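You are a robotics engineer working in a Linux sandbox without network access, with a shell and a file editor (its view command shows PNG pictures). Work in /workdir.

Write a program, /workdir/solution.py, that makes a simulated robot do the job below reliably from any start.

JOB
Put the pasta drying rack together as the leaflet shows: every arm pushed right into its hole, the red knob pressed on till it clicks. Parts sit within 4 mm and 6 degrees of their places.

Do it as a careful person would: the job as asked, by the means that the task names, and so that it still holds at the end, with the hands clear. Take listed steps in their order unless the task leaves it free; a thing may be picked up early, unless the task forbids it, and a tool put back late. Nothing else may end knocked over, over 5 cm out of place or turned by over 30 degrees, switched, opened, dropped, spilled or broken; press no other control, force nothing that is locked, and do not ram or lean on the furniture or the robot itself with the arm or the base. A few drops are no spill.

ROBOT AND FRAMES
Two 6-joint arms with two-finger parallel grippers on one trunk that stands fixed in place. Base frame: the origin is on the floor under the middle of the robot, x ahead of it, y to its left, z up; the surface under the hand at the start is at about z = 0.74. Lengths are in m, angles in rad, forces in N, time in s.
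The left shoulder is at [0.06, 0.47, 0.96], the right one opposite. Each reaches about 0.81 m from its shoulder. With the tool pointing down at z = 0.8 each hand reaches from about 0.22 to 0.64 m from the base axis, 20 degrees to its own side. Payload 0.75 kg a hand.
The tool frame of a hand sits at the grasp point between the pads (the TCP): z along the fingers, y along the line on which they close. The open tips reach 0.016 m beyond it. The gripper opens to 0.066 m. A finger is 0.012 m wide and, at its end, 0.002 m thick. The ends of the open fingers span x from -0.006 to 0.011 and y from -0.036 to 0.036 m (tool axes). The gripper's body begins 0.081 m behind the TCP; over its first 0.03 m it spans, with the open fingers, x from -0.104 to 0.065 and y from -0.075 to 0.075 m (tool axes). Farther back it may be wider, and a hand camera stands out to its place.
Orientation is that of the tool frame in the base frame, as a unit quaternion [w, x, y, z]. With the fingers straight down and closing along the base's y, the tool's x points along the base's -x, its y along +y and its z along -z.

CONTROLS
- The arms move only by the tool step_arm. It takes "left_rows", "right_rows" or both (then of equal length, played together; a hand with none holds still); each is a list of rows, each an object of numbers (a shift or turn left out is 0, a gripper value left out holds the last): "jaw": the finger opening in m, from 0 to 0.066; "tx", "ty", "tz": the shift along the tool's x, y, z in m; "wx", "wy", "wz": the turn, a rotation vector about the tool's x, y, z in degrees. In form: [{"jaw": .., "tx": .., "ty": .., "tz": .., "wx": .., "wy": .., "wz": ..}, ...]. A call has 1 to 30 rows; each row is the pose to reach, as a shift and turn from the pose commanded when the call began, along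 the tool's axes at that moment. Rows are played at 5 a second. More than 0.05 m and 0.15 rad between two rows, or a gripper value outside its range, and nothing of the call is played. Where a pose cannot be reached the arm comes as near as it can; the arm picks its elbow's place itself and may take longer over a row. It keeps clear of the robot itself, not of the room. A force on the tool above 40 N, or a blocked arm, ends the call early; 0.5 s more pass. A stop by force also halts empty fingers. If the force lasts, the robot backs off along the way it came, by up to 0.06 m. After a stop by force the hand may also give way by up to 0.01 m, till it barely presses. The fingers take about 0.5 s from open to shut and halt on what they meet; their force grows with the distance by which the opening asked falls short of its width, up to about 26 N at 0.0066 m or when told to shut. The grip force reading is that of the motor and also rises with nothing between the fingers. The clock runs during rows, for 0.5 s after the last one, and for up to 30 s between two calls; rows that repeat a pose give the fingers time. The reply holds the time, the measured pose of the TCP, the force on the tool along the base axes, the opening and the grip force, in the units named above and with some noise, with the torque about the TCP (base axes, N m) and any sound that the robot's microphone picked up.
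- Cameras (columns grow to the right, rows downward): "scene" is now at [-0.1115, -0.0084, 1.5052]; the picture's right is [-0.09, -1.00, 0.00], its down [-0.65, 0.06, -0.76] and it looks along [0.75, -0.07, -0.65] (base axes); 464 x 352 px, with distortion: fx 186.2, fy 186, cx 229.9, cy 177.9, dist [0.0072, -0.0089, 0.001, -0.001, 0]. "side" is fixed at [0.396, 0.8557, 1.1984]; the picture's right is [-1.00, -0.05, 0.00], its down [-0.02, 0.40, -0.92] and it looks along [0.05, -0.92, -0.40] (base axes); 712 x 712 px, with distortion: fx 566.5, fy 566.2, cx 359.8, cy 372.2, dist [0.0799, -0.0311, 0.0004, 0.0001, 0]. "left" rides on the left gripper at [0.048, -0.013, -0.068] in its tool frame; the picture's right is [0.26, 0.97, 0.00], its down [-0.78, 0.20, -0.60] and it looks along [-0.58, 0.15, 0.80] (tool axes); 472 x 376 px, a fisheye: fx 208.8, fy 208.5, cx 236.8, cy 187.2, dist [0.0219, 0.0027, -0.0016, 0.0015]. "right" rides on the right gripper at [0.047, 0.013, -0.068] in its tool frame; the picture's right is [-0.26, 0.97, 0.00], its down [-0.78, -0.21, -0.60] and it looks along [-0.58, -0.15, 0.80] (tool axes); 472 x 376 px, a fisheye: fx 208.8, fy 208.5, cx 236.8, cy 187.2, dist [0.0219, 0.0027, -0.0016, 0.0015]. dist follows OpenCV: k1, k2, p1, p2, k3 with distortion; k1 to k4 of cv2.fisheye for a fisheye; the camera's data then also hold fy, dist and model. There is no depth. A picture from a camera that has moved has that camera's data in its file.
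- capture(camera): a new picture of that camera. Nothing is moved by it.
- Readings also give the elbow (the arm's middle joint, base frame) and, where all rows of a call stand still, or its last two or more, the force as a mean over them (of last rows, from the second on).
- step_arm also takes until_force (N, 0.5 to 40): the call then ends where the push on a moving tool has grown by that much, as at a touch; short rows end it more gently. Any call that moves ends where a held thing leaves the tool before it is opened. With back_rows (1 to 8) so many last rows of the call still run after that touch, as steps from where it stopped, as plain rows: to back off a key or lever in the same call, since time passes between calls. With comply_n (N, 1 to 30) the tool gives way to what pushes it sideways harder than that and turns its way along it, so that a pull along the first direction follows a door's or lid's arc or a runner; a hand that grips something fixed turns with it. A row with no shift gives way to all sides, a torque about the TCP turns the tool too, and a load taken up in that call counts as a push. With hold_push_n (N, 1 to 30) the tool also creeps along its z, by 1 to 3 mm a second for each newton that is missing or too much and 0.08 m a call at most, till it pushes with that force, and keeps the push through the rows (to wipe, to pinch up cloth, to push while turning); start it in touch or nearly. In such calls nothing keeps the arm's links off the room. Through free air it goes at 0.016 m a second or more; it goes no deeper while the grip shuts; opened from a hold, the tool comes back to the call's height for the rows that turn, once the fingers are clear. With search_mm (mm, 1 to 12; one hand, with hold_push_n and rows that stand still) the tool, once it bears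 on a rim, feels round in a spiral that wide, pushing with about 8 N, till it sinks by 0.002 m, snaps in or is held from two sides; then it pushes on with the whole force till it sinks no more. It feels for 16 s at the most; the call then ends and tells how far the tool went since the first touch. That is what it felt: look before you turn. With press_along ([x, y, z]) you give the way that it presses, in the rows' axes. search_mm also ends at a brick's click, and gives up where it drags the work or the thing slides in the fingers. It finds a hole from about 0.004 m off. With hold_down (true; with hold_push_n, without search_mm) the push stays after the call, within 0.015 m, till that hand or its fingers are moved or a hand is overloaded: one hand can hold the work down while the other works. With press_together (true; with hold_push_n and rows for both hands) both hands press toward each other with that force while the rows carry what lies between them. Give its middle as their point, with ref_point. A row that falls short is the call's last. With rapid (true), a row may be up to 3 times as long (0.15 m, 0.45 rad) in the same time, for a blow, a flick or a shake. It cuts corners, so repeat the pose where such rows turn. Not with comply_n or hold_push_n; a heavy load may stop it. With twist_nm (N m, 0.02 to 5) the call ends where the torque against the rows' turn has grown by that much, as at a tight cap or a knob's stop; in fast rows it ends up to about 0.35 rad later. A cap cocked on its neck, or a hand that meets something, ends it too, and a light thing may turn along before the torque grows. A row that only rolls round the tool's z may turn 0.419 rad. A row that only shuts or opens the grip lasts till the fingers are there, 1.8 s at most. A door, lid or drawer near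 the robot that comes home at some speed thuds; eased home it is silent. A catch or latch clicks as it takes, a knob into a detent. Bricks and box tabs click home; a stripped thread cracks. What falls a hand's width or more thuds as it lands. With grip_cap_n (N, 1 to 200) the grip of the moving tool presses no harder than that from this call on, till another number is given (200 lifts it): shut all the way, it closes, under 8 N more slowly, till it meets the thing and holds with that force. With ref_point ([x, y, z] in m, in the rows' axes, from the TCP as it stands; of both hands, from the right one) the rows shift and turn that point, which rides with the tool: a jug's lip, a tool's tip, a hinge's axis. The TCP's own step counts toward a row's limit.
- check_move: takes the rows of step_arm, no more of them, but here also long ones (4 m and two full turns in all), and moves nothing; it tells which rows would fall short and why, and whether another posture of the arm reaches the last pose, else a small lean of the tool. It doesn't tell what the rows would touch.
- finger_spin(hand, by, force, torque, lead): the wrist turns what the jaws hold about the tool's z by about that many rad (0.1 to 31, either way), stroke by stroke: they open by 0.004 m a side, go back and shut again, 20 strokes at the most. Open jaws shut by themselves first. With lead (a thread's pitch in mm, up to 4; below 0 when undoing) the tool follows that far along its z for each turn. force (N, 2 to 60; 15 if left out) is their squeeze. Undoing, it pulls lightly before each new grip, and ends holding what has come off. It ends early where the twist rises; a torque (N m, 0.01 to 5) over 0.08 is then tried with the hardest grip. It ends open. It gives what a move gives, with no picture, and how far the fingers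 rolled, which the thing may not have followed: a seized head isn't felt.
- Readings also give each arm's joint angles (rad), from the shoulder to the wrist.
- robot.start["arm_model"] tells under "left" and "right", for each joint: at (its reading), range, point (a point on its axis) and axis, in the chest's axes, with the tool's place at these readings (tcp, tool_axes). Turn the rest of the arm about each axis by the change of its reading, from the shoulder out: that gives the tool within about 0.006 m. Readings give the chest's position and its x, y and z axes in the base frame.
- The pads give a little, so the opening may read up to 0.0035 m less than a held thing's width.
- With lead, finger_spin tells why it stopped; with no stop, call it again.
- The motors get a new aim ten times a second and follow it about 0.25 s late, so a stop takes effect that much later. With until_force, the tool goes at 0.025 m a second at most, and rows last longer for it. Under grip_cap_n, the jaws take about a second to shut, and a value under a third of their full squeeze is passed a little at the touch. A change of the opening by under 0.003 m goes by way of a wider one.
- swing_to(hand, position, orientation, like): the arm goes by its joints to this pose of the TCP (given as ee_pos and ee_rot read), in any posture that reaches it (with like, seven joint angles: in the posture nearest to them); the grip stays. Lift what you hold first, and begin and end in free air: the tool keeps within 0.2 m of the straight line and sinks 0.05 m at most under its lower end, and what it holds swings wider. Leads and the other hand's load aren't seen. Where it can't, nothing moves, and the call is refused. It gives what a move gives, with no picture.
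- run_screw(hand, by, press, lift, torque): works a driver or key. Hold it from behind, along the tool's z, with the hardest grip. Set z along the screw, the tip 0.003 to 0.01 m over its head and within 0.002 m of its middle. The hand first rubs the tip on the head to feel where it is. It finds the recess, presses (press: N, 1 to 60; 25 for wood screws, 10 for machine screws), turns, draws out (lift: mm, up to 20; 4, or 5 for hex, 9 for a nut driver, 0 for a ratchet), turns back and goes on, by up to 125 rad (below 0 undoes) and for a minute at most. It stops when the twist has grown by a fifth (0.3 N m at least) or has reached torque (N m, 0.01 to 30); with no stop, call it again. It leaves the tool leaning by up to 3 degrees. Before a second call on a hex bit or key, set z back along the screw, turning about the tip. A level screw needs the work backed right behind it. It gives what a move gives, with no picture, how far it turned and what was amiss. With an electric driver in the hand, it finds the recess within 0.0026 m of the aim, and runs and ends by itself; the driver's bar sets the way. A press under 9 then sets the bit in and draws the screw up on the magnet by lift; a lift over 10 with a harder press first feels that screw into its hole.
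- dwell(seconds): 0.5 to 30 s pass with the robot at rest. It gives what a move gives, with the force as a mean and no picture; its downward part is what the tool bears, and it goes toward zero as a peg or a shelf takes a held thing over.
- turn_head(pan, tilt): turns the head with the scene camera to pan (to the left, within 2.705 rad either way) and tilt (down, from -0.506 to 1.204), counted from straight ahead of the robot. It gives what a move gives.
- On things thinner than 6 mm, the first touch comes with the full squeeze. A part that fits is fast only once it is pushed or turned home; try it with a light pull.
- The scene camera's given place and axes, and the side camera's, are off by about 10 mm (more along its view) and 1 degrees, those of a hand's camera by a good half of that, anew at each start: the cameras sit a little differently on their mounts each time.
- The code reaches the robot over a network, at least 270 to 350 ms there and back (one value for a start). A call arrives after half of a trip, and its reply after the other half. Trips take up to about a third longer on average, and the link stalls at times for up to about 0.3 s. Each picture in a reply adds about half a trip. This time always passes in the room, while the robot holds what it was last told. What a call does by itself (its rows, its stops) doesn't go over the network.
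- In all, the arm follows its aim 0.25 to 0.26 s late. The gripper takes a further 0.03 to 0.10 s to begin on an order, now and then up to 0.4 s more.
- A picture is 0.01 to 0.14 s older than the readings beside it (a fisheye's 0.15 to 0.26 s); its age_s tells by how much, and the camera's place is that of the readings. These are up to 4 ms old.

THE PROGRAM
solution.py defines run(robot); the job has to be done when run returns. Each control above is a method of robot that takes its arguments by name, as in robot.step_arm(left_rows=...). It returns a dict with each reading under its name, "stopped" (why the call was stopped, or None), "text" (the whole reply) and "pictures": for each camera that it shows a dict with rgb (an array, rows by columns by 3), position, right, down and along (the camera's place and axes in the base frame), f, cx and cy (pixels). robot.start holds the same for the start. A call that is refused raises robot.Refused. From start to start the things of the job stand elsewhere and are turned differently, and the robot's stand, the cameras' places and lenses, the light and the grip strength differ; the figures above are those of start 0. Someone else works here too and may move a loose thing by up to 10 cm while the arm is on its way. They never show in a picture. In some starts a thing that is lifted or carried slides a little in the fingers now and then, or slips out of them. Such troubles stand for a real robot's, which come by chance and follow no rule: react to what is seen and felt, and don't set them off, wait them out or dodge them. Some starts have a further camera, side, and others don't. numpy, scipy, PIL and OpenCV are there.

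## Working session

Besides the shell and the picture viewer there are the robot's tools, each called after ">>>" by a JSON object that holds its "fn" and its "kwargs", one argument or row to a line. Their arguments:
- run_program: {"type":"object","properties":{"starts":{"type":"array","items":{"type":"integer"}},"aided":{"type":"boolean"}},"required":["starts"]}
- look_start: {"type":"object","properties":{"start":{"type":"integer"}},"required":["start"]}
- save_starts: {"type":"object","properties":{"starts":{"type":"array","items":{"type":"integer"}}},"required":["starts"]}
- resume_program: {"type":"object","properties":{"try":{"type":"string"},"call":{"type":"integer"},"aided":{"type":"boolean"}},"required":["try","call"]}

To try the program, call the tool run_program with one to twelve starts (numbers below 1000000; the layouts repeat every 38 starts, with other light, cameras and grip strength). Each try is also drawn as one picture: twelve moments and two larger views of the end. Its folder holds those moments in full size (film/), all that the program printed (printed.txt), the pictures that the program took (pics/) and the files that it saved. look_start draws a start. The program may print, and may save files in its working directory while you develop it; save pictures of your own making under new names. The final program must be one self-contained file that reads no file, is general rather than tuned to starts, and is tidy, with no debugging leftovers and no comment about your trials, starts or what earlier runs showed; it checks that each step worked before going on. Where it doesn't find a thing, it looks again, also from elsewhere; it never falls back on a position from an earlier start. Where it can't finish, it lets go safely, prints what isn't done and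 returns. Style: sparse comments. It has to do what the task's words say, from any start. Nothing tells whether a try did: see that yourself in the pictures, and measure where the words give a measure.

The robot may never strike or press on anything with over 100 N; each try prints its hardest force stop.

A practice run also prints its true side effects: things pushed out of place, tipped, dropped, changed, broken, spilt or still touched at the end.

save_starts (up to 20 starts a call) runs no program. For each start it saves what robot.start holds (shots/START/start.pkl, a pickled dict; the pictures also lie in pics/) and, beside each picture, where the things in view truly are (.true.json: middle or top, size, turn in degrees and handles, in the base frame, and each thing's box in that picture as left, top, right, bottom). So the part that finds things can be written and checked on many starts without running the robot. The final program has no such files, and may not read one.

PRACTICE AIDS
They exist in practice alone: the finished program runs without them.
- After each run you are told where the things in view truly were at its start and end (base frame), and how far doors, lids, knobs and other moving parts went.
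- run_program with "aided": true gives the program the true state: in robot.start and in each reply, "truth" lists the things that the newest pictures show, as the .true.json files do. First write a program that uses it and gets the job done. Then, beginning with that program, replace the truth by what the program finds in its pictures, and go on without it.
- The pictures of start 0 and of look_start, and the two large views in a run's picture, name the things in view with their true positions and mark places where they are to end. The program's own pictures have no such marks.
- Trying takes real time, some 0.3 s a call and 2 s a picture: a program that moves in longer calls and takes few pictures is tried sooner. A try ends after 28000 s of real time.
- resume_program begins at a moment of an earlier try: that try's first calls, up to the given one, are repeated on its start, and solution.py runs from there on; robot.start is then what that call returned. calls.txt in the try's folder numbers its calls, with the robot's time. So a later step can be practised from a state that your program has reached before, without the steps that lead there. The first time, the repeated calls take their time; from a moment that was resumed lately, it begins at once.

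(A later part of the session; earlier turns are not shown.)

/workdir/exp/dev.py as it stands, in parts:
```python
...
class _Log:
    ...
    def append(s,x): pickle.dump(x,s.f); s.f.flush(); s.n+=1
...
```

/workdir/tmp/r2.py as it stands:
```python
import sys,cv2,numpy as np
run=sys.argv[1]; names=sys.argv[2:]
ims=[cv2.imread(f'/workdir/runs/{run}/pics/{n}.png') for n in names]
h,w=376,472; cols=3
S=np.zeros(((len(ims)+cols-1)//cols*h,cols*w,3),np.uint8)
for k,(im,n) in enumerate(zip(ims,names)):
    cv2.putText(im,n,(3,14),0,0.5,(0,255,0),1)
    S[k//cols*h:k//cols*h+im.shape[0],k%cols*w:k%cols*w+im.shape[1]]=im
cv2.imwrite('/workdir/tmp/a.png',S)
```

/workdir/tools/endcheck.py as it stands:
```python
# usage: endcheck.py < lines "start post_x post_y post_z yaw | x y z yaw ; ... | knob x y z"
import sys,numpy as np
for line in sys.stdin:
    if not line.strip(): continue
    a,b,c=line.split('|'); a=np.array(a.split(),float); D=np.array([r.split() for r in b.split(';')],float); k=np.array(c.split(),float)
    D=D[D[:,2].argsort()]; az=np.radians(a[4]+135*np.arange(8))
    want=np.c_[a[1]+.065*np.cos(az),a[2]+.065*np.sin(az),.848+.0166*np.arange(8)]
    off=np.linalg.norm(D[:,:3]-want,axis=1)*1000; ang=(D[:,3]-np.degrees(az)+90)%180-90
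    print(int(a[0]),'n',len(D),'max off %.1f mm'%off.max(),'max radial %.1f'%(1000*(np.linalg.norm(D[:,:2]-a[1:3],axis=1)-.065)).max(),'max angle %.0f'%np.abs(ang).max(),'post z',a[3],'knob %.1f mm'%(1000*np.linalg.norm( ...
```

>>> {"fn": "run_program", "kwargs": {
  "starts": [1161,1162,1163,1164,1165,1166,1167,1168,1169,1170,1171,1172]
}}

```text
start 1161: the program ran to its end; ended at 1170 s after 725 calls; force stops 1, the hardest at 40 N; side effects: none; picture: runs/082_start1161/film.png
truly, at the start (base frame, m): rack foot middle [0.489, 0.042, 0.753], turned 132.0 degrees; rack post middle [0.778, 0.252, 0.862], turned 8.0 degrees; drying arm middle [0.44, 0.308, 0.77], turned -85.0 degrees; drying arm middle [0.451, -0.27, 0.77], turned -90.0 degrees; drying arm middle [0.488, 0.312, 0.77], turned -85.0 degrees; drying arm middle [0.499, -0.27, 0.77], turned -90.0 degrees; drying arm middle [0.536, 0.317, 0.77], turned -85.0 degrees; drying arm middle [0.547, -0.27, 0.77], turned -90.0 degrees; drying arm middle [0.584, 0.321, 0.77], turned -85.0 degrees; drying arm middle [0.595, -0.27, 0.77], turned -90.0 degrees; top knob middle [0.739, -0.27, 0.761], turned -88.0 degrees; drying board middle [0.566, 0.319, 0.756], turned -85.0 degrees
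truly, at the end (base frame, m): rack foot middle [0.451, 0.003, 0.753], turned 58.0 degrees; rack post middle [0.451, 0.003, 0.867], turned -122.0 degrees; drying arm middle [0.463, -0.062, 0.898], turned -79.0 degrees; drying arm middle [0.394, 0.038, 0.881], turned 149.0 degrees; drying arm middle [0.385, -0.009, 0.931], turned 11.0 degrees; drying arm middle [0.416, -0.053, 0.848], turned -122.0 degrees; drying arm middle [0.516, 0.017, 0.865], turned -169.0 degrees; drying arm middle [0.486, 0.06, 0.914], turned 58.0 degrees; drying arm middle [0.436, 0.068, 0.964], turned -77.0 degrees; drying arm middle [0.507, -0.031, 0.947], turned -31.0 degrees; top knob middle [0.451, 0.003, 1.0], turned -48.0 degrees
The rack is put together.

start 1162: the program ran to its end; ended at 1142 s after 742 calls; force stops 0; side effects: none; picture: runs/082_start1162/film.png
truly, at the start (base frame, m): rack foot middle [0.502, -0.023, 0.753], turned -55.0 degrees; rack post middle [0.492, 0.182, 0.862], turned 127.0 degrees; drying arm middle [0.33, 0.321, 0.77], turned -87.0 degrees; drying arm middle [0.351, -0.27, 0.77], turned -90.0 degrees; drying arm middle [0.378, 0.324, 0.77], turned -87.0 degrees; drying arm middle [0.399, -0.27, 0.77], turned -90.0 degrees; drying arm middle [0.426, 0.326, 0.77], turned -87.0 degrees; drying arm middle [0.447, -0.27, 0.77], turned -90.0 degrees; drying arm middle [0.474, 0.328, 0.77], turned -87.0 degrees; drying arm middle [0.495, -0.27, 0.77], turned -90.0 degrees; top knob middle [0.617, -0.266, 0.773], turned 28.0 degrees; drying board middle [0.456, 0.327, 0.756], turned -87.0 degrees; drying board middle [0.475, -0.27, 0.754], turned -90.0 degrees
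truly, at the end (base frame, m): rack foot middle [0.462, -0.005, 0.753], turned -163.0 degrees; rack post middle [0.462, -0.005, 0.867], turned 16.0 degrees; drying arm middle [0.526, 0.012, 0.848], turned 15.0 degrees; drying arm middle [0.404, 0.026, 0.865], turned -28.0 degrees; drying arm middle [0.398, -0.023, 0.914], turned -164.0 degrees; drying arm middle [0.493, 0.054, 0.898], turned -117.0 degrees; drying arm middle [0.444, 0.059, 0.947], turned 106.0 degrees; drying arm middle [0.429, -0.063, 0.964], turned -120.0 degrees; drying arm middle [0.479, -0.069, 0.881], turned -75.0 degrees; drying arm middle [0.521, -0.037, 0.93], turned -29.0 degrees; top knob middle [0.462, -0.005, 1.0], turned 12.0 degrees; drying board middle [0.455, 0.327, 0.756], turned -87.0 degrees; drying board middle [0.479, -0.269, 0.754], turned -90.0 degrees
The rack is put together.

start 1163: the program ran to its end; ended at 1079 s after 700 calls; force stops 0; side effects: none; picture: runs/082_start1163/film.png
truly, at the start (base frame, m): rack foot middle [0.415, -0.066, 0.753], turned 38.0 degrees; rack post middle [0.656, -0.019, 0.862], turned -149.0 degrees; drying arm middle [0.311, 0.21, 0.77], turned -85.0 degrees; drying arm middle [0.372, -0.377, 0.77], turned -85.0 degrees; drying arm middle [0.359, 0.215, 0.77], turned -85.0 degrees; drying arm middle [0.42, -0.373, 0.77], turned -85.0 degrees; drying arm middle [0.407, 0.219, 0.77], turned -85.0 degrees; drying arm middle [0.468, -0.369, 0.77], turned -85.0 degrees; drying arm middle [0.455, 0.224, 0.77], turned -85.0 degrees; drying arm middle [0.515, -0.365, 0.77], turned -85.0 degrees; top knob middle [0.591, -0.293, 0.773], turned -100.0 degrees; drying board middle [0.437, 0.222, 0.756], turned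 -85.0 degrees
truly, at the end (base frame, m): rack foot middle [0.461, -0.002, 0.753], turned 61.0 degrees; rack post middle [0.461, -0.002, 0.867], turned -119.0 degrees; drying arm middle [0.525, 0.014, 0.865], turned 14.0 degrees; drying arm middle [0.429, -0.061, 0.848], turned -118.0 degrees; drying arm middle [0.444, 0.062, 0.964], turned -75.0 degrees; drying arm middle [0.402, 0.029, 0.881], turned 152.0 degrees; drying arm middle [0.396, -0.019, 0.931], turned 15.0 degrees; drying arm middle [0.519, -0.034, 0.947], turned 152.0 degrees; drying arm middle [0.477, -0.066, 0.898], turned 104.0 degrees; drying arm middle [0.494, 0.055, 0.914], turned -120.0 degrees; top knob middle [0.461, -0.002, 1.0], turned -25.0 degrees; drying board middle [0.497, -0.367, 0.754], turned -85.0 degrees
The rack is put together.

start 1164: the program ran to its end; ended at 1002 s after 658 calls; force stops 0; side effects: none; picture: runs/082_start1164/film.png
truly, at the start (base frame, m): rack foot middle [0.463, -0.111, 0.753], turned 108.0 degrees; rack post middle [0.318, 0.054, 0.862], turned 103.0 degrees; drying arm middle [0.319, 0.221, 0.77], turned -96.0 degrees; drying arm middle [0.301, -0.37, 0.77], turned -90.0 degrees; drying arm middle [0.367, 0.215, 0.77], turned -96.0 degrees; drying arm middle [0.349, -0.37, 0.77], turned -90.0 degrees; drying arm middle [0.414, 0.21, 0.77], turned -96.0 degrees; drying arm middle [0.397, -0.37, 0.77], turned -90.0 degrees; drying arm middle [0.462, 0.204, 0.77], turned -96.0 degrees; drying arm middle [0.445, -0.37, 0.77], turned -90.0 degrees; top knob middle [0.611, -0.363, 0.761], turned -164.0 degrees; drying board middle [0.444, 0.207, 0.756], turned -96.0 degrees; drying board middle [0.425, -0.37,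 0.754], turned -90.0 degrees
truly, at the end (base frame, m): rack foot middle [0.462, -0.029, 0.753], turned 16.0 degrees; rack post middle [0.462, -0.029, 0.867], turned 16.0 degrees; drying arm middle [0.526, -0.01, 0.848], turned 16.0 degrees; drying arm middle [0.494, 0.03, 0.898], turned -118.0 degrees; drying arm middle [0.445, 0.035, 0.947], turned -74.0 degrees; drying arm middle [0.521, -0.06, 0.931], turned 152.0 degrees; drying arm middle [0.398, -0.047, 0.914], turned -164.0 degrees; drying arm middle [0.432, -0.088, 0.964], turned 62.0 degrees; drying arm middle [0.479, -0.094, 0.881], turned 104.0 degrees; drying arm middle [0.404, 0.002, 0.865], turned -28.0 degrees; top knob middle [0.462, -0.029, 1.0], turned -74.0 degrees; drying board middle [0.425, -0.37, 0.754], turned -90.0 degrees
The rack is put together.

start 1165: the program ran to its end; ended at 1033 s after 686 calls; force stops 0; side effects: none; picture: runs/082_start1165/film.png
truly, at the start (base frame, m): rack foot middle [0.589, 0.064, 0.753], turned -166.0 degrees; rack post middle [0.309, 0.078, 0.862], turned 120.0 degrees; drying arm middle [0.358, 0.276, 0.77], turned -88.0 degrees; drying arm middle [0.338, -0.298, 0.77], turned -96.0 degrees; drying arm middle [0.406, 0.278, 0.77], turned -88.0 degrees; drying arm middle [0.386, -0.303, 0.77], turned -96.0 degrees; drying arm middle [0.454, 0.279, 0.77], turned -88.0 degrees; drying arm middle [0.434, -0.307, 0.77], turned -96.0 degrees; drying arm middle [0.502, 0.281, 0.77], turned -88.0 degrees; drying arm middle [0.481, -0.312, 0.77], turned -96.0 degrees; top knob middle [0.707, -0.278, 0.758], turned -84.0 degrees; drying board middle [0.484, 0.28, 0.756], turned -88.0 degrees; drying board middle [0.461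, -0.31, 0.754], turned -96.0 degrees
truly, at the end (base frame, m): rack foot middle [0.464, -0.001, 0.753], turned 108.0 degrees; rack post middle [0.464, 0.0, 0.867], turned 18.0 degrees; drying arm middle [0.527, 0.02, 0.848], turned 18.0 degrees; drying arm middle [0.405, 0.028, 0.865], turned -26.0 degrees; drying arm middle [0.485, -0.064, 0.881], turned -72.0 degrees; drying arm middle [0.493, 0.06, 0.898], turned -116.0 degrees; drying arm middle [0.4, -0.02, 0.914], turned 17.0 degrees; drying arm middle [0.436, -0.06, 0.964], turned 65.0 degrees; drying arm middle [0.445, 0.063, 0.947], turned -73.0 degrees; drying arm middle [0.523, -0.03, 0.931], turned -27.0 degrees; top knob middle [0.464, 0.0, 1.0], turned 71.0 degrees; drying board middle [0.464, -0.31, 0.754], turned -96.0 degrees; drying board middle [0.484, 0.28, 0.756], turned -88.0 degrees
The rack is put together.

start 1166: the program ran to its end; ended at 1275 s after 802 calls; force stops 0; side effects: none; picture: runs/082_start1166/film.png
truly, at the start (base frame, m): rack foot middle [0.479, 0.072, 0.753], turned -61.0 degrees; rack post middle [0.306, 0.171, 0.862], turned 121.0 degrees; drying arm middle [0.338, 0.326, 0.77], turned -93.0 degrees; drying arm middle [0.325, -0.238, 0.77], turned -92.0 degrees; drying arm middle [0.386, 0.323, 0.77], turned -93.0 degrees; drying arm middle [0.373, -0.24, 0.77], turned -92.0 degrees; drying arm middle [0.434, 0.321, 0.77], turned -93.0 degrees; drying arm middle [0.421, -0.242, 0.77], turned -92.0 degrees; drying arm middle [0.482, 0.319, 0.77], turned -93.0 degrees; drying arm middle [0.469, -0.244, 0.77], turned -92.0 degrees; top knob middle [0.621, -0.19, 0.761], turned 121.0 degrees; drying board middle [0.449, -0.243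, 0.754], turned -92.0 degrees; drying board middle [0.464, 0.32, 0.756], turned -93.0 degrees
truly, at the end (base frame, m): rack foot middle [0.467, -0.003, 0.753], turned -163.0 degrees; rack post middle [0.467, -0.003, 0.867], turned 17.0 degrees; drying arm middle [0.53, 0.015, 0.848], turned 16.0 degrees; drying arm middle [0.408, 0.028, 0.865], turned -27.0 degrees; drying arm middle [0.4, -0.021, 0.914], turned -164.0 degrees; drying arm middle [0.437, -0.062, 0.964], turned 63.0 degrees; drying arm middle [0.485, -0.066, 0.881], turned -74.0 degrees; drying arm middle [0.499, 0.055, 0.898], turned -119.0 degrees; drying arm middle [0.447, 0.061, 0.947], turned 107.0 degrees; drying arm middle [0.525, -0.034, 0.931], turned -28.0 degrees; top knob middle [0.467, -0.003, 1.0], turned 108.0 degrees; drying board middle [0.462, 0.32, 0.756], turned -93.0 degrees; drying board middle [0.452, -0.243, 0.754], turned -92.0 degrees
The rack is put together.

start 1167: the program ran to its end; ended at 1219 s after 774 calls; force stops 0; side effects: none; picture: runs/082_start1167/film.png
truly, at the start (base frame, m): rack foot middle [0.479, 0.056, 0.753], turned -96.0 degrees; rack post middle [0.661, 0.163, 0.862], turned 86.0 degrees; drying arm middle [0.312, 0.261, 0.77], turned -82.0 degrees; drying arm middle [0.327, -0.294, 0.77], turned -97.0 degrees; drying arm middle [0.36, 0.267, 0.77], turned -82.0 degrees; drying arm middle [0.374, -0.3, 0.77], turned -97.0 degrees; drying arm middle [0.407, 0.273, 0.77], turned -82.0 degrees; drying arm middle [0.422, -0.306, 0.77], turned -97.0 degrees; drying arm middle [0.455, 0.28, 0.77], turned -82.0 degrees; drying arm middle [0.469, -0.312, 0.77], turned -97.0 degrees; top knob middle [0.595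, -0.385, 0.773], turned 179.0 degrees; drying board middle [0.437, 0.277, 0.756], turned -82.0 degrees; drying board middle [0.449, -0.31, 0.754], turned -97.0 degrees
truly, at the end (base frame, m): rack foot middle [0.464, -0.002, 0.753], turned -162.0 degrees; rack post middle [0.464, -0.002, 0.867], turned 18.0 degrees; drying arm middle [0.527, 0.017, 0.848], turned 17.0 degrees; drying arm middle [0.403, 0.029, 0.864], turned -27.0 degrees; drying arm middle [0.482, -0.066, 0.881], turned -74.0 degrees; drying arm middle [0.492, 0.058, 0.898], turned -115.0 degrees; drying arm middle [0.445, 0.061, 0.947], turned 107.0 degrees; drying arm middle [0.432, -0.06, 0.964], turned 61.0 degrees; drying arm middle [0.4, -0.021, 0.914], turned 16.0 degrees; drying arm middle [0.522, -0.034, 0.931], turned -28.0 degrees; top knob middle [0.464, -0.002, 1.0], turned 148.0 degrees; drying board middle [0.45, -0.31, 0.754], turned -97.0 degrees; drying board middle [0.437, 0.277, 0.756], turned -82.0 degrees
The rack is put together.

start 1168: the program ran to its end; ended at 1199 s after 766 calls; force stops 0; side effects: none; picture: runs/082_start1168/film.png
truly, at the start (base frame, m): rack foot middle [0.53, -0.039, 0.753], turned 92.0 degrees; rack post middle [0.456, 0.124, 0.862], turned -46.0 degrees; drying arm middle [0.28, 0.271, 0.77], turned -89.0 degrees; drying arm middle [0.301, -0.32, 0.77], turned -90.0 degrees; drying arm middle [0.328, 0.272, 0.77], turned -89.0 degrees; drying arm middle [0.349, -0.32, 0.77], turned -90.0 degrees; drying arm middle [0.376, 0.272, 0.77], turned -89.0 degrees; drying arm middle [0.397, -0.32, 0.77], turned -90.0 degrees; drying arm middle [0.424, 0.273, 0.77], turned -89.0 degrees; drying arm middle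 [0.445, -0.32, 0.77], turned -90.0 degrees; top knob middle [0.555, -0.375, 0.773], turned 158.0 degrees; drying board middle [0.407, 0.273, 0.756], turned -89.0 degrees; drying board middle [0.425, -0.32, 0.754], turned -90.0 degrees
truly, at the end (base frame, m): rack foot middle [0.456, -0.008, 0.753], turned 60.0 degrees; rack post middle [0.457, -0.008, 0.867], turned -120.0 degrees; drying arm middle [0.521, 0.008, 0.865], turned 14.0 degrees; drying arm middle [0.426, -0.067, 0.848], turned 62.0 degrees; drying arm middle [0.473, -0.074, 0.897], turned -76.0 degrees; drying arm middle [0.489, 0.05, 0.914], turned -119.0 degrees; drying arm middle [0.44, 0.056, 0.964], turned 105.0 degrees; drying arm middle [0.514, -0.04, 0.947], turned 151.0 degrees; drying arm middle [0.392, -0.024, 0.931], turned -166.0 degrees; drying arm middle [0.399, 0.024, 0.881], turned -29.0 degrees; top knob middle [0.457, -0.008, 1.0], turned 112.0 degrees; drying board middle [0.426, -0.32, 0.754], turned -90.0 degrees; drying board middle [0.406, 0.273, 0.756], turned -89.0 degrees
The rack is put together.

start 1169: the program ran to its end; ended at 1092 s after 689 calls; force stops 0; side effects: none; picture: runs/082_start1169/film.png
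truly, at the start (base frame, m): rack foot middle [0.399, -0.036, 0.753], turned 67.0 degrees; rack post middle [0.273, 0.133, 0.862], turned -137.0 degrees; drying arm middle [0.308, 0.274, 0.77], turned -89.0 degrees; drying arm middle [0.301, -0.32, 0.77], turned -90.0 degrees; drying arm middle [0.356, 0.275, 0.77], turned -89.0 degrees; drying arm middle [0.349, -0.32, 0.77], turned -90.0 degrees; drying arm middle [0.404, 0.276, 0.77], turned -89.0 degrees; drying arm middle [0.397, -0.32, 0.77], turned -90.0 degrees; drying arm middle [0.452, 0.277, 0.77], turned -89.0 degrees; drying arm middle [0.445, -0.32, 0.77], turned -90.0 degrees; top knob middle [0.554, -0.26, 0.773], turned -56.0 degrees; drying board middle [0.434, 0.277, 0.756], turned -89.0 degrees; drying board middle [0.425, -0.32, 0.754], turned -90.0 degrees
truly, at the end (base frame, m): rack foot middle [0.463, -0.001, 0.753], turned 63.0 degrees; rack post middle [0.463, -0.001, 0.867], turned -117.0 degrees; drying arm middle [0.526, 0.02, 0.865], turned 18.0 degrees; drying arm middle [0.434, -0.06, 0.848], turned 64.0 degrees; drying arm middle [0.397, -0.022, 0.93], turned -162.0 degrees; drying arm middle [0.403, 0.027, 0.881], turned -25.0 degrees; drying arm middle [0.444, 0.062, 0.964], turned 107.0 degrees; drying arm middle [0.494, 0.058, 0.914], turned -118.0 degrees; drying arm middle [0.482, -0.064, 0.898], turned -73.0 degrees; drying arm middle [0.522, -0.03, 0.947], turned 154.0 degrees; top knob middle [0.463, -0.001, 1.0], turned -101.0 degrees; drying board middle [0.426, -0.32, 0.754], turned -90.0 degrees; drying board middle [0.433, 0.277, 0.756], turned -89.0 degrees
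The rack is put together.

start 1170: the program ran to its end; ended at 1178 s after 764 calls; force stops 0; side effects: none; picture: runs/082_start1170/film.png
truly, at the start (base frame, m): rack foot middle [0.433, 0.023, 0.753], turned -39.0 degrees; rack post middle [0.514, 0.197, 0.862], turned 94.0 degrees; drying arm middle [0.349, 0.33, 0.77], turned -90.0 degrees; drying arm middle [0.375, -0.248, 0.77], turned -97.0 degrees; drying arm middle [0.397, 0.33, 0.77], turned -90.0 degrees; drying arm middle [0.423, -0.253, 0.77], turned -97.0 degrees; drying arm middle [0.445, 0.33, 0.77], turned -90.0 degrees; drying arm middle [0.471, -0.259, 0.77], turned -97.0 degrees; drying arm middle [0.493, 0.33, 0.77], turned -90.0 degrees; drying arm middle [0.518, -0.264, 0.77], turned -97.0 degrees; top knob middle [0.623, -0.289, 0.773], turned 30.0 degrees; drying board middle [0.475, 0.33, 0.756], turned -90.0 degrees; drying board middle [0.499, -0.262, 0.754], turned -97.0 degrees
truly, at the end (base frame, m): rack foot middle [0.476, -0.019, 0.753], turned -163.0 degrees; rack post middle [0.476, -0.019, 0.867], turned 17.0 degrees; drying arm middle [0.54, -0.001, 0.848], turned 16.0 degrees; drying arm middle [0.417, 0.011, 0.865], turned -27.0 degrees; drying arm middle [0.412, -0.037, 0.914], turned -164.0 degrees; drying arm middle [0.506, 0.04, 0.898], turned -117.0 degrees; drying arm middle [0.495, -0.083, 0.881], turned -74.0 degrees; drying arm middle [0.446, -0.078, 0.964], turned -117.0 degrees; drying arm middle [0.458, 0.045, 0.947], turned 106.0 degrees; drying arm middle [0.538, -0.051, 0.93], turned -28.0 degrees; top knob middle [0.476, -0.019, 1.0], turned 16.0 degrees; drying board middle [0.471, 0.331, 0.756], turned -90.0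 degrees
The rack is put together.

start 1171: the program ran to its end; ended at 1118 s after 740 calls; force stops 0; side effects: none; picture: runs/082_start1171/film.png
truly, at the start (base frame, m): rack foot middle [0.359, 0.084, 0.753], turned 66.0 degrees; rack post middle [0.541, 0.228, 0.862], turned 101.0 degrees; drying arm middle [0.297, 0.365, 0.77], turned -86.0 degrees; drying arm middle [0.277, -0.209, 0.77], turned -93.0 degrees; drying arm middle [0.345, 0.368, 0.77], turned -86.0 degrees; drying arm middle [0.325, -0.212, 0.77], turned -93.0 degrees; drying arm middle [0.392, 0.371, 0.77], turned -86.0 degrees; drying arm middle [0.373, -0.215, 0.77], turned -93.0 degrees; drying arm middle [0.44, 0.374, 0.77], turned -86.0 degrees; drying arm middle [0.421, -0.217, 0.77], turned -93.0 degrees; top knob middle [0.545, -0.197, 0.773], turned -114.0 degrees; drying board middle [0.401, -0.216, 0.754], turned -93.0 degrees; drying board middle [0.422, 0.373, 0.756], turned -86.0 degrees
truly, at the end (base frame, m): rack foot middle [0.479, 0.007, 0.753], turned 12.0 degrees; rack post middle [0.48, 0.007, 0.867], turned 12.0 degrees; drying arm middle [0.494, -0.058, 0.881], turned -78.0 degrees; drying arm middle [0.423, 0.042, 0.865], turned -32.0 degrees; drying arm middle [0.415, -0.006, 0.914], turned -168.0 degrees; drying arm middle [0.445, -0.049, 0.964], turned 58.0 degrees; drying arm middle [0.467, 0.072, 0.947], turned 101.0 degrees; drying arm middle [0.535, -0.029, 0.931], turned -33.0 degrees; drying arm middle [0.544, 0.022, 0.848], turned 12.0 degrees; drying arm middle [0.514, 0.064, 0.898], turned 59.0 degrees; top knob middle [0.48, 0.007, 1.0], turned -163.0 degrees; drying board middle [0.422, 0.373, 0.756], turned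 -86.0 degrees; drying board middle [0.402, -0.216, 0.754], turned -93.0 degrees
The rack is put together.

start 1172: the program ran to its end; ended at 1256 s after 797 calls; force stops 0; side effects: none; picture: runs/082_start1172/film.png
truly, at the start (base frame, m): rack foot middle [0.411, -0.027, 0.753], turned 94.0 degrees; rack post middle [0.446, 0.202, 0.862], turned 54.0 degrees; drying arm middle [0.299, 0.33, 0.77], turned -90.0 degrees; drying arm middle [0.301, -0.27, 0.77], turned -90.0 degrees; drying arm middle [0.347, 0.33, 0.77], turned -90.0 degrees; drying arm middle [0.349, -0.27, 0.77], turned -90.0 degrees; drying arm middle [0.395, 0.33, 0.77], turned -90.0 degrees; drying arm middle [0.397, -0.27, 0.77], turned -90.0 degrees; drying arm middle [0.443, 0.33, 0.77], turned -90.0 degrees; drying arm middle [0.445, -0.27, 0.77], turned -90.0 degrees; top knob middle [0.554, -0.338, 0.773], turned 177.0 degrees; drying board middle [0.425, 0.33, 0.756], turned -90.0 degrees; drying board middle [0.425, -0.27, 0.754], turned -90.0 degrees
truly, at the end (base frame, m): rack foot middle [0.465, 0.011, 0.753], turned 17.0 degrees; rack post middle [0.465, 0.011, 0.867], turned 17.0 degrees; drying arm middle [0.485, -0.053, 0.881], turned -72.0 degrees; drying arm middle [0.407, 0.043, 0.865], turned -30.0 degrees; drying arm middle [0.401, -0.007, 0.914], turned -165.0 degrees; drying arm middle [0.495, 0.07, 0.898], turned 63.0 degrees; drying arm middle [0.447, 0.075, 0.947], turned 105.0 degrees; drying arm middle [0.523, -0.02, 0.931], turned 152.0 degrees; drying arm middle [0.529, 0.028, 0.848], turned 15.0 degrees; drying arm middle [0.435, -0.048, 0.964], turned -117.0 degrees; top knob middle [0.465, 0.011, 1.0], turned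 134.0 degrees; drying board middle [0.423, 0.33, 0.756], turned -90.0 degrees; drying board middle [0.427, -0.27, 0.754], turned -90.0 degrees
The rack is put together.
```

```bash
cd /workdir && python3 tools/endcheck.py <<'E'
1161 0.451 0.003 0.867 -122 | 0.463 -0.062 0.898 -79; 0.394 0.038 0.881 149; 0.385 -0.009 0.931 11; 0.416 -0.053 0.848 -122; 0.516 0.017 0.865 -169; 0.486 0.06 0.914 58; 0.436 0.068 0.964 -77; 0.507 -0.031 0.947 -31 | 0.451 0.003 1.0
1162 0.462 -0.005 0.867 16 | 0.526 0.012 0.848 15; 0.404 0.026 0.865 -28; 0.398 -0.023 0.914 -164; 0.493 0.054 0.898 -117; 0.444 0.059 0.947 106; 0.429 -0.063 0.964 -120; 0.479 -0.069 0.881 -75; 0.521 -0.037 0.93 -29 | 0.462 -0.005 1.0
1163 0.461 -0.002 0.867 -119 | 0.525 0.014 0.865 14; 0.429 -0.061 0.848 -118; 0.444 0.062 0.964 -75; 0.402 0.029 0.881 152; 0.396 -0.019 0.931 15; 0.519 -0.034 0.947 152; 0.477 -0.066 0.898 104; 0.494 0.055 0.914 -120 | 0.461 -0.002 1.0
1164 0.462 -0.029 0.867 16 | 0.526 -0.01 0.848 16; 0.494 0.03 0.898 -118; 0.445 0.035 0.947 -74; 0.521 -0.06 0.931 152; 0.398 -0.047 0.914 -164; 0.432 -0.088 0.964 62; 0.479 -0.094 0.881 104; 0.404 0.002 0.865 -28 | 0.462 -0.029 1.0
1165 0.464 0.0 0.867 18 | 0.527 0.02 0.848 18; 0.405 0.028 0.865 -26; 0.485 -0.064 0.881 -72; 0.493 0.06 0.898 -116; 0.4 -0.02 0.914 17; 0.436 -0.06 0.964 65; 0.445 0.063 0.947 -73; 0.523 -0.03 0.931 -27 | 0.464 0.0 1.0
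1166 0.467 -0.003 0.867 17 | 0.53 0.015 0.848 16; 0.408 0.028 0.865 -27; 0.4 -0.021 0.914 -164; 0.437 -0.062 0.964 63; 0.485 -0.066 0.881 -74; 0.499 0.055 0.898 -119; 0.447 0.061 0.947 107; 0.525 -0.034 0.931 -28 | 0.467 -0.003 1.0
1167 0.464 -0.002 0.867 18 | 0.527 0.017 0.848 17; 0.403 0.029 0.864 -27; 0.482 -0.066 0.881 -74; 0.492 0.058 0.898 -115; 0.445 0.061 0.947 107; 0.432 -0.06 0.964 61; 0.4 -0.021 0.914 16; 0.522 -0.034 0.931 -28 | 0.464 -0.002 1.0
1168 0.457 -0.008 0.867 -120 | 0.521 0.008 0.865 14; 0.426 -0.067 0.848 62; 0.473 -0.074 0.897 -76; 0.489 0.05 0.914 -119; 0.44 0.056 0.964 105; 0.514 -0.04 0.947 151; 0.392 -0.024 0.931 -166; 0.399 0.024 0.881 -29 | 0.457 -0.008 1.0
1169 0.463 -0.001 0.867 -117 | 0.526 0.02 0.865 18; 0.434 -0.06 0.848 64; 0.397 -0.022 0.93 -162; 0.403 0.027 0.881 -25; 0.444 0.062 0.964 107; 0.494 0.058 0.914 -118; 0.482 -0.064 0.898 -73; 0.522 -0.03 0.947 154 | 0.463 -0.001 1.0
1170 0.476 -0.019 0.867 17 | 0.54 -0.001 0.848 16; 0.417 0.011 0.865 -27; 0.412 -0.037 0.914 -164; 0.506 0.04 0.898 -117; 0.495 -0.083 0.881 -74; 0.446 -0.078 0.964 -117; 0.458 0.045 0.947 106; 0.538 -0.051 0.93 -28 | 0.476 -0.019 1.0
1171 0.48 0.007 0.867 12 | 0.494 -0.058 0.881 -78; 0.423 0.042 0.865 -32; 0.415 -0.006 0.914 -168; 0.445 -0.049 0.964 58; 0.467 0.072 0.947 101; 0.535 -0.029 0.931 -33; 0.544 0.022 0.848 12; 0.514 0.064 0.898 59 | 0.48 0.007 1.0
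1172 0.465 0.011 0.867 17 | 0.485 -0.053 0.881 -72; 0.407 0.043 0.865 -30; 0.401 -0.007 0.914 -165; 0.495 0.07 0.898 63; 0.447 0.075 0.947 105; 0.523 -0.02 0.931 152; 0.529 0.028 0.848 15; 0.435 -0.048 0.964 -117 | 0.465 0.011 1.0
E
for s in $(seq 1161 1172); do echo -n "$s: "; ls runs/082_start$s/pics | grep scene.png | sed 's/_scene.png//' | tr '\n' ' '; echo; done
```

```text
1161 n 8 max off 3.7 mm max radial 2.1 max angle 2 post z 0.867 knob 0.0 mm
1162 n 8 max off 2.4 mm max radial 2.1 max angle 2 post z 0.867 knob 0.0 mm
1163 n 8 max off 2.7 mm max radial 2.2 max angle 2 post z 0.867 knob 0.0 mm
1164 n 8 max off 2.7 mm max radial 2.2 max angle 2 post z 0.867 knob 0.0 mm
1165 n 8 max off 2.6 mm max radial 2.4 max angle 2 post z 0.867 knob 0.0 mm
1166 n 8 max off 5.0 mm max radial 4.4 max angle 1 post z 0.867 knob 0.0 mm
1167 n 8 max off 3.5 mm max radial 3.4 max angle 2 post z 0.867 knob 0.0 mm
1168 n 8 max off 3.4 mm max radial 2.9 max angle 2 post z 0.867 knob 0.0 mm
1169 n 8 max off 4.4 mm max radial 4.3 max angle 2 post z 0.867 knob 0.0 mm
1170 n 8 max off 4.9 mm max radial 4.8 max angle 1 post z 0.867 knob 0.0 mm
1171 n 8 max off 2.9 mm max radial 1.9 max angle 2 post z 0.867 knob 0.0 mm
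1172 n 8 max off 2.7 mm max radial 2.1 max angle 2 post z 0.867 knob 0.0 mm
1161: 000 012 046 063 064 117 198 288 363 443 518 592 649 722 748 
1162: 000 013 049 066 067 122 209 310 393 485 563 620 696 750 
1163: 000 013 048 065 066 129 206 290 369 442 495 568 633 705 
1164: 000 013 058 075 076 127 184 241 319 397 477 536 605 663 
1165: 000 013 047 065 066 119 179 241 322 403 484 541 614 690 
1166: 000 014 059 077 078 130 212 310 389 492 542 570 623 679 758 817 
1167: 000 013 047 064 065 116 221 227 304 399 476 571 623 703 764 
1168: 000 013 064 081 082 138 202 281 336 440 524 603 661 772 
1169: 000 014 059 076 077 137 196 274 350 430 484 562 621 701 
1170: 000 013 049 066 067 131 208 289 367 465 567 622 709 775 
1171: 000 013 049 067 068 122 202 291 375 451 532 585 672 746 
1172: 000 014 053 072 073 128 210 293 377 457 538 603 682 794 802 
```

```bash
cd /workdir && cat > tmp/e2.py <<'E'
import numpy as np
for line in '''1166 0.467 -0.003 0.867 17 | 0.53 0.015 0.848 16; 0.408 0.028 0.865 -27; 0.4 -0.021 0.914 -164; 0.437 -0.062 0.964 63; 0.485 -0.066 0.881 -74; 0.499 0.055 0.898 -119; 0.447 0.061 0.947 107; 0.525 -0.034 0.931 -28 | 0.467 -0.003 1.0
1167 0.464 -0.002 0.867 18 | 0.527 0.017 0.848 17; 0.403 0.029 0.864 -27; 0.482 -0.066 0.881 -74; 0.492 0.058 0.898 -115; 0.445 0.061 0.947 107; 0.432 -0.06 0.964 61; 0.4 -0.021 0.914 16; 0.522 -0.034 0.931 -28 | 0.464 -0.002 1.0
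1168 0.457 -0.008 0.867 -120 | 0.521 0.008 0.865 14; 0.426 -0.067 0.848 62; 0.473 -0.074 0.897 -76; 0.489 0.05 0.914 -119; 0.44 0.056 0.964 105; 0.514 -0.04 0.947 151; 0.392 -0.024 0.931 -166; 0.399 0.024 0.881 -29 | 0.457 -0.008 1.0
1169 0.463 -0.001 0.867 -117 | 0.526 0.02 0.865 18; 0.434 -0.06 0.848 64; 0.397 -0.022 0.93 -162; 0.403 0.027 0.881 -25; 0.444 0.062 0.964 107; 0.494 0.058 0.914 -118; 0.482 -0.064 0.898 -73; 0.522 -0.03 0.947 154 | 0.463 -0.001 1.0
1170 0.476 -0.019 0.867 17 | 0.54 -0.001 0.848 16; 0.417 0.011 0.865 -27; 0.412 -0.037 0.914 -164; 0.506 0.04 0.898 -117; 0.495 -0.083 0.881 -74; 0.446 -0.078 0.964 -117; 0.458 0.045 0.947 106; 0.538 -0.051 0.93 -28 | 0.476 -0.019 1.0'''.split('\n'):
    a,b,c=line.split('|'); a=np.array(a.split(),float); D=np.array([r.split() for r in b.split(';')],float); D=D[D[:,2].argsort()]
    print(int(a[0]),(1000*(.095-np.linalg.norm(D[:,:2]-a[1:3],axis=1))).round(1))
E
python3 tmp/e2.py
python3 - <<'E'
import re,glob,numpy as np,ast
rows=[]
for f in sorted(glob.glob('/workdir/runs/0[67][0-9]_start*/dev.txt')+glob.glob('/workdir/runs/08*_start*/dev.txt')):
    G=[]
    for l in open(f):
        m=re.match(r'\s*(\d+)\s+gauge (\d) ([\d.]+) (\{.*\})',l)
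        if m: G.append((int(m[2]),float(m[3]),ast.literal_eval(m[4])))
    for k,(i,g,d) in enumerate(G):
        if i in d:
            later=[x[2][i] for x in G[k+1:] if i in x[2] and x[0]>i]
            rows.append((f.split('/')[3],i,g,d[i],np.median(later) if later else np.nan, k+1==len(G) or G[k+1][0]!=i))
R=np.array([r[1:] for r in rows],float)
print(len(R),'gauges; last (accepted):',int(R[:,4].sum()))
A=R[R[:,4]>0]; e=A[:,1]-A[:,2]
print('accepted: gauge-true mean %.2f sd %.2f'%(e.mean(),e.std()),'true min',np.sort(A[:,2])[:12])
for i in range(8):
    B=A[A[:,0]==i]; print(i,len(B),'gauge %.2f sd %.2f  true %.2f sd %.2f  err %.2f sd %.2f  later %.2f min %.1f'%(B[:,1].mean(),B[:,1].std(),B[:,2].mean(),B[:,2].std(),(B[:,1]-B[:,2]).mean(),(B[:,1]-B[:,2]).std(),np.nanmean(B[:,3]) if i<7 else 0,np.nanmin(B[:,3]) if i<7 else 0))
print('rejected:')
for r in rows:
    if not r[5] or r[3]<27.3 or r[4]<27.5: print(r)
E
```

```text
1166 [29.5 28.4 29.5 28.8 25.6 29.2 27.9 28.8]
1167 [29.2 26.6 28.5 28.8 28.2 28.8 29.2 28.8]
1168 [28.4 29.  28.8 27.1 28.8 28.1 29.6 28.8]
1169 [29.3 28.6 28.8 29.2 28.4 25.7 29.3 29.2]
1170 [28.5 28.8 28.2 28.8 28.5 25.2 28.5 28.8]
431 gauges; last (accepted): 386
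accepted: gauge-true mean -0.34 sd 0.80 true min [26.7 27.6 27.9 27.9 27.9 27.9 27.9 27.9 27.9 27.9 28.  28.1]
0 54 gauge 28.37 sd 0.71  true 28.81 sd 0.37  err -0.44 sd 0.83  later 28.70 min 27.8
1 48 gauge 28.15 sd 0.76  true 28.74 sd 0.40  err -0.58 sd 0.93  later 28.76 min 28.1
2 48 gauge 28.34 sd 0.64  true 28.69 sd 0.50  err -0.35 sd 0.73  later 28.62 min 27.5
3 47 gauge 28.46 sd 0.51  true 28.86 sd 0.48  err -0.40 sd 0.66  later 28.71 min 27.9
4 47 gauge 28.76 sd 0.69  true 28.86 sd 0.37  err -0.11 sd 0.85  later 28.63 min 27.8
5 47 gauge 28.83 sd 0.53  true 28.81 sd 0.53  err 0.02 sd 0.68  later 28.70 min 27.9
6 47 gauge 28.63 sd 0.59  true 28.93 sd 0.49  err -0.30 sd 0.80  later 28.73 min 26.5
7 48 gauge 28.18 sd 0.52  true 28.75 sd 0.44  err -0.57 sd 0.71  later 0.00 min 0.0
rejected:
('067_start1007', 3, 26.8, 28.8, np.float64(28.1), False)
('071_start1014', 3, 24.0, 29.6, np.float64(29.0), False)
('071_start1015', 1, 26.9, 29.4, np.float64(28.85), False)
('071_start1017', 5, 27.1, 28.2, np.float64(27.95), False)
('071_start1018', 1, 27.0, 27.6, np.float64(28.8), False)
('071_start1018', 6, 26.4, 28.9, np.float64(28.9), False)
('071_start1020', 1, 23.1, 28.6, np.float64(28.8), False)
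('071_start1021', 2, 26.7, 26.5, np.float64(28.3), False)
('076_start1115', 4, 26.9, 29.5, np.float64(28.9), False)
('076_start1116', 6, 23.6, 28.8, np.float64(29.3), False)
('076_start1116', 6, 26.7, 28.8, np.float64(29.3), False)
('076_start1117', 6, 26.9, 28.5, np.float64(29.7), False)
('076_start1118', 1, 25.7, 29.0, np.float64(29.2), False)
('076_start1118', 1, 26.6, 29.3, np.float64(29.2), False)
('076_start1118', 2, 27.0, 29.4, np.float64(28.7), False)
('076_start1120', 0, 26.6, 29.4, np.float64(28.799999999999997), False)
('076_start1120', 0, 26.7, 28.6, np.float64(28.799999999999997), False)
('076_start1120', 0, 26.2, 28.8, np.float64(28.799999999999997), False)
('076_start1120', 2, 25.6, 29.2, np.float64(29.0), False)
('076_start1120', 2, 26.6, 28.3, np.float64(29.0), False)
('076_start1120', 6, 27.0, 28.5, np.float64(28.3), False)
('076_start1124', 0, 26.7, 28.7, np.float64(28.5), False)
('076_start1124', 0, 26.8, 28.7, np.float64(28.5), False)
('076_start1124', 0, 26.8, 28.9, np.float64(28.5), False)
('076_start1124', 3, 23.8, 28.7, np.float64(29.0), False)
('076_start1124', 3, 26.2, 28.7, np.float64(29.0), False)
('077_start1127', 0, 26.0, 26.8, np.float64(28.799999999999997), False)
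('077_start1127', 2, 26.8, 27.3, np.float64(27.9), False)
('077_start1129', 0, 26.5, 28.5, np.float64(28.9), False)
('077_start1131', 3, 23.6, 28.3, np.float64(29.1), False)
('077_start1131', 5, 26.2, 28.1, np.float64(28.2), False)
('077_start1134', 7, 25.3, 29.2, nan, False)
('077_start1135', 2, 28.1, 26.7, np.float64(27.5), True)
('081_start1150', 1, 27.0, 28.8, np.float64(28.9), False)
('081_start1153', 0, 27.0, 28.7, np.float64(29.0), False)
('081_start1153', 0, 27.1, 29.1, np.float64(29.0), False)
('081_start1155', 4, 23.8, 28.5, np.float64(28.7), False)
('081_start1157', 1, 27.0, 27.4, np.float64(28.9), False)
('081_start1157', 1, 26.2, 28.7, np.float64(28.9), False)
('081_start1158', 4, 26.6, 28.3, np.float64(29.3), False)
('081_start1159', 0, 26.3, 28.8, np.float64(28.7), False)
('081_start1159', 1, 26.9, 28.1, np.float64(28.7), False)
('081_start1159', 1, 27.0, 28.5, np.float64(28.7), False)
('081_start1159', 6, 24.9, 28.3, np.float64(26.5), False)
('081_start1159', 6, 29.9, 28.8, np.float64(26.5), True)
('081_start1159', 7, 25.8, 28.9, nan, False)
('081_start1159', 7, 25.9, 28.8, nan, False)
```

```bash
cd /workdir && p(){ ls runs/082_start$1/pics | grep png | sed 's/.png//' | awk -F_ -v a=$2 -v b=$3 '$1>=a && $1<=b' | tr '\n' ' '; echo; }; echo 1170; p 1170 465 800; echo 1169; p 1169 484 720; echo 1166; p 1166 492 850; cat runs/082_start1170/pics/567_scene.json | head -c 900; echo; grep -n -A3 -B12 "gauge 6 29.9" runs/081_start1159/dev.txt | cut -c1-190;  grep -E "gauge|SURVEY|progress" runs/081_start1159/dev.txt | tail -14 | cut -c1-230
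```

```text
1170
465_scene 469_right 471_right 473_right 484_right 490_left 492_left 494_left 500_left 504_right 509_left 510_right 512_left 513_right 524_right 526_right 535_left 547_left 560_left 567_scene 570_right 572_right 574_right 580_right 585_left 587_left 591_right 592_left 594_right 595_left 604_left 607_left 609_left 615_right 622_scene 626_right 628_right 630_right 640_right 647_left 649_left 651_left 657_left 660_right 664_left 665_right 667_left 668_right 675_right 677_right 681_left 682_right 691_right 694_right 696_right 703_left 709_scene 712_right 714_right 716_right 722_right 727_left 730_right 731_left 733_right 734_left 740_left 742_left 745_right 746_left 754_left 757_left 759_left 761_left 768_right 775_scene 779_right 781_right 782_right 784_right 790_right 793_left 796_right 797_left 799_right 800_left 
1169
484_scene 488_right 490_right 492_right 504_right 509_left 512_left 514_left 520_left 524_right 528_left 529_right 531_left 532_right 534_left 535_right 542_right 545_right 547_right 549_right 556_left 562_scene 566_right 569_right 571_right 577_right 582_left 586_right 587_left 590_right 591_left 593_right 594_left 601_left 604_left 606_left 608_left 614_right 621_scene 625_right 627_right 629_right 639_right 646_left 649_left 651_left 657_left 660_right 664_left 665_right 667_left 668_right 670_left 671_right 678_right 681_right 684_right 686_right 688_right 695_left 701_scene 704_right 706_right 707_right 709_right 715_right 718_left 
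1166
492_scene 495_left 497_left 499_left 511_left 517_left 519_left 521_left 527_left 531_left 542_scene 545_left 547_left 548_left 550_left 558_left 559_left 570_scene 573_left 575_left 577_left 583_left 588_right 591_left 592_right 594_left 595_right 603_right 606_right 608_right 610_right 617_left 623_scene 626_right 628_right 630_right 637_right 642_left 646_right 647_left 649_right 650_left 657_left 660_left 663_left 665_left 672_right 679_scene 683_right 685_right 687_right 698_right 704_left 709_left 711_left 717_left 721_right 725_left 726_right 728_left 729_right 737_right 739_right 742_right 745_right 752_left 758_scene 762_right 766_right 768_right 774_right 779_left 784_right 785_left 787_right 788_left 796_left 799_left 801_left 810_right 817_scene 821_right 823_right 824_right 826_right 832_right 834_left 837_right 838_left 840_right 841_left 847_left 849_left 
{"position": [-0.1188, 0.0001, 1.4927], "right": [0.0016, -1.0, 0.0], "down": [-0.7501, -0.0012, -0.6613], "along": [0.6613, 0.0011, -0.7501], "f": 200.0, "cx": 229.9, "cy": 177.9, "fy": 199.7, "dist": [0.0072, -0.0089, 0.001, -0.001, 0], "model": "radial", "age_s": 0.041}
273- 592       creep [ 0.7 -1.   4. ]
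274- 593       creep [-0.2 -1.2  8.1]
275- 594    progress [4.2 3.9] [ 1.  -2.1] 33N {0: 28.7, 1: 29.6, 2: 27.7, 3: 28.0, 4: 28.7, 5: 28.2, 6: 4.2} [1]
276- 596    progress [13.6  0. ] [ 0.9 -1. ] 33N {0: 28.3, 1: 29.5, 2: 27.9, 3: 28.5, 4: 29.2, 5: 28.5, 6: 14.5} [0]
277- 599    progress [28.8  6.8] [ 0.3 -2.8] 4N {0: 29.1, 1: 28.7, 2: 28.8, 3: 29.4, 4: 27.9, 5: 30.1, 6: 27.4} [2]
278- 601    progress [31.4  9.6] [ 1.1 -3.7] 2N {0: 28.0, 1: 28.6, 2: 27.9, 3: 29.2, 4: 28.9, 5: 28.0, 6: 29.1} [3]
279- 603    progress [39.5  8. ] [ 1.7 -2.4] 3N {0: 28.1, 1: 29.6, 2: 28.2, 3: 28.4, 4: 29.9, 5: 28.0, 6: 29.9} [2]
280- 609    see rack 0.49 1 [ 4.8 15.7 -1.4  2.8  0.3  0.8]
281- 609    see arm 7 0.81 1 [ 1.8  0.2  2.9  0.2 -1.   0. ]
282- 609   gauge 6 24.9 {0: 28.7, 1: 28.6, 2: 28.8, 3: 29.1, 4: 28.8, 5: 29.1, 6: 28.3}
283- 619    see rack 0.55 0 [ 7.3  8.2  0.9  0.5 -0.3 -0.5]
284- 619    see arm 7 0.82 1 [ 1.6  0.1  7.9  0.2 -0.7 -0. ]
285: 619   gauge 6 29.9 {0: 28.7, 1: 28.6, 2: 28.8, 3: 29.1, 4: 28.8, 5: 29.1, 6: 28.8}
286- 619 STEP set_dowel (7,)
287- 626 SURVEY t=1009 real=1440 foot [ 0.468 -0.004] [([0.468, -0.008, 0.753], 155.0, 0)] {'post': 0, 'arm': 1, 'knob': 2, 'stray arm': 0} {0: 28.7, 1: 28.6, 2: 28.8, 3: 29.1, 4: 28.8, 5: 2
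288- 626 TURN 84 156 [([0.468, -0.008, 0.867], 155.0, 0)]
 603    progress [39.5  8. ] [ 1.7 -2.4] 3N {0: 28.1, 1: 29.6, 2: 28.2, 3: 28.4, 4: 29.9, 5: 28.0, 6: 29.9} [2]
 609   gauge 6 24.9 {0: 28.7, 1: 28.6, 2: 28.8, 3: 29.1, 4: 28.8, 5: 29.1, 6: 28.3}
 619   gauge 6 29.9 {0: 28.7, 1: 28.6, 2: 28.8, 3: 29.1, 4: 28.8, 5: 29.1, 6: 28.8}
 626 SURVEY t=1009 real=1440 foot [ 0.468 -0.004] [([0.468, -0.008, 0.753], 155.0, 0)] {'post': 0, 'arm': 1, 'knob': 2, 'stray arm': 0} {0: 28.7, 1: 28.6, 2: 28.8, 3: 29.1, 4: 28.8, 5: 29.1, 6: 28.8}
 678    progress [2.2 4.8] [-0.7  1.1] 33N {0: 28.7, 1: 28.5, 2: 29.4, 3: 29.4, 4: 27.6, 5: 29.8, 6: 26.2, 7: 3.1} [1]
 689    progress [6.5 0.3] [0.4 0.2] 33N {0: 27.9, 1: 28.8, 2: 28.8, 3: 28.6, 4: 29.2, 5: 28.3, 6: 26.5, 7: 7.7} [0]
 692    progress [28.4  4.6] [-0.2  1.2] 4N {0: 28.7, 1: 28.5, 2: 28.6, 3: 28.4, 4: 28.0, 5: 29.5, 6: 26.2, 7: 28.1} [1]
 694    progress [28.5 10.4] [-0.1  2.2] 4N {0: 28.8, 1: 28.5, 2: 28.0, 3: 29.3, 4: 27.6, 5: 28.9, 6: 27.6, 7: 27.1} [3]
 696    progress [31.5 13.7] [1.1 1.9] 2N {0: 27.9, 1: 28.5, 2: 28.5, 3: 29.0, 4: 28.5, 5: 28.3, 6: 26.2, 7: 27.9} [3]
 703   gauge 7 25.8 {0: 27.9, 1: 28.8, 2: 29.2, 3: 28.6, 4: 29.2, 5: 28.3, 6: 26.5, 7: 28.9}
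 714   gauge 7 25.9 {0: 29.3, 1: 27.8, 2: 29.1, 3: 28.6, 4: 27.9, 5: 29.5, 6: 26.5, 7: 28.8}
 725   gauge 7 28.1 {0: 28.4, 1: 28.8, 2: 28.6, 3: 29.0, 4: 29.4, 5: 28.0, 6: 27.6, 7: 28.5}
 731 SURVEY t=1181 real=1664 foot [ 0.468 -0.012] [([0.469, -0.012, 0.753], -119.0, 0)] {'post': 0, 'arm': 0, 'knob': 1, 'stray arm': 0} {0: 28.4, 1: 28.8, 2: 28.6, 3: 29.0, 4: 29.4, 5: 28.0, 6: 27.6, 7: 28.5}
 768    progress [6.2 0.7] [-1.8 -1.2] 32N [([0.469, -0.012, 1.004], -3.0, 0)] [0]
```

```bash
cd /workdir && cat > tmp/map.py <<'E'
import sys,glob,os
run=sys.argv[1]; a,b=map(int,sys.argv[2:4])
pics=sorted(os.path.basename(p)[:-4] for p in glob.glob(f'/workdir/runs/{run}/pics/*.png') if not os.path.basename(p).startswith('000'))
calls=[l.split() for l in open(f'/workdir/runs/{run}/calls.txt') if l.split() and l.split()[0].isdigit()]
caps=[int(c[0]) for c in calls if c[3]=='capture']
print(len(pics),len(caps),' '.join(f'{p}={c}' for p,c in zip(pics,caps) if a<=int(p[:3])<=b))
E
python3 tmp/map.py 082_start1170 465 567; python3 tmp/map.py 082_start1169 484 621; python3 tmp/map.py 082_start1166 389 570; python3 tmp/r2.py 082_start1170 526_right 535_left 547_left 560_left 585_left 587_left
```

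```text
198 198 465_scene=420 469_right=424 471_right=426 473_right=428 484_right=438 490_left=444 492_left=446 494_left=448 500_left=454 504_right=458 509_left=462 510_right=463 512_left=465 513_right=466 524_right=477 526_right=479 535_left=488 547_left=499 560_left=512 567_scene=518
192 192 484_scene=437 488_right=441 490_right=443 492_right=445 504_right=456 509_left=461 512_left=464 514_left=466 520_left=472 524_right=476 528_left=479 529_right=480 531_left=482 532_right=483 534_left=485 535_right=486 542_right=493 545_right=496 547_right=498 549_right=500 556_left=507 562_scene=512 566_right=516 569_right=519 571_right=521 577_right=527 582_left=532 586_right=536 587_left=537 590_right=539 591_left=540 593_right=542 594_left=543 601_left=550 604_left=553 606_left=555 608_left=557 614_right=563 621_scene=570
210 210 389_scene=344 393_left=348 395_left=350 397_left=352 407_left=361 413_right=367 417_right=371 419_right=373 426_right=379 430_left=383 433_right=386 434_left=387 436_right=389 437_left=390 439_right=392 440_left=393 447_left=400 451_right=403 452_left=404 460_left=412 462_left=414 472_right=424 486_right=437 492_scene=443 495_left=446 497_left=448 499_left=450 511_left=461 517_left=467 519_left=469 521_left=471 527_left=477 531_left=481 542_scene=491 545_left=494 547_left=496 548_left=497 550_left=499 558_left=507 559_left=508 570_scene=518
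```

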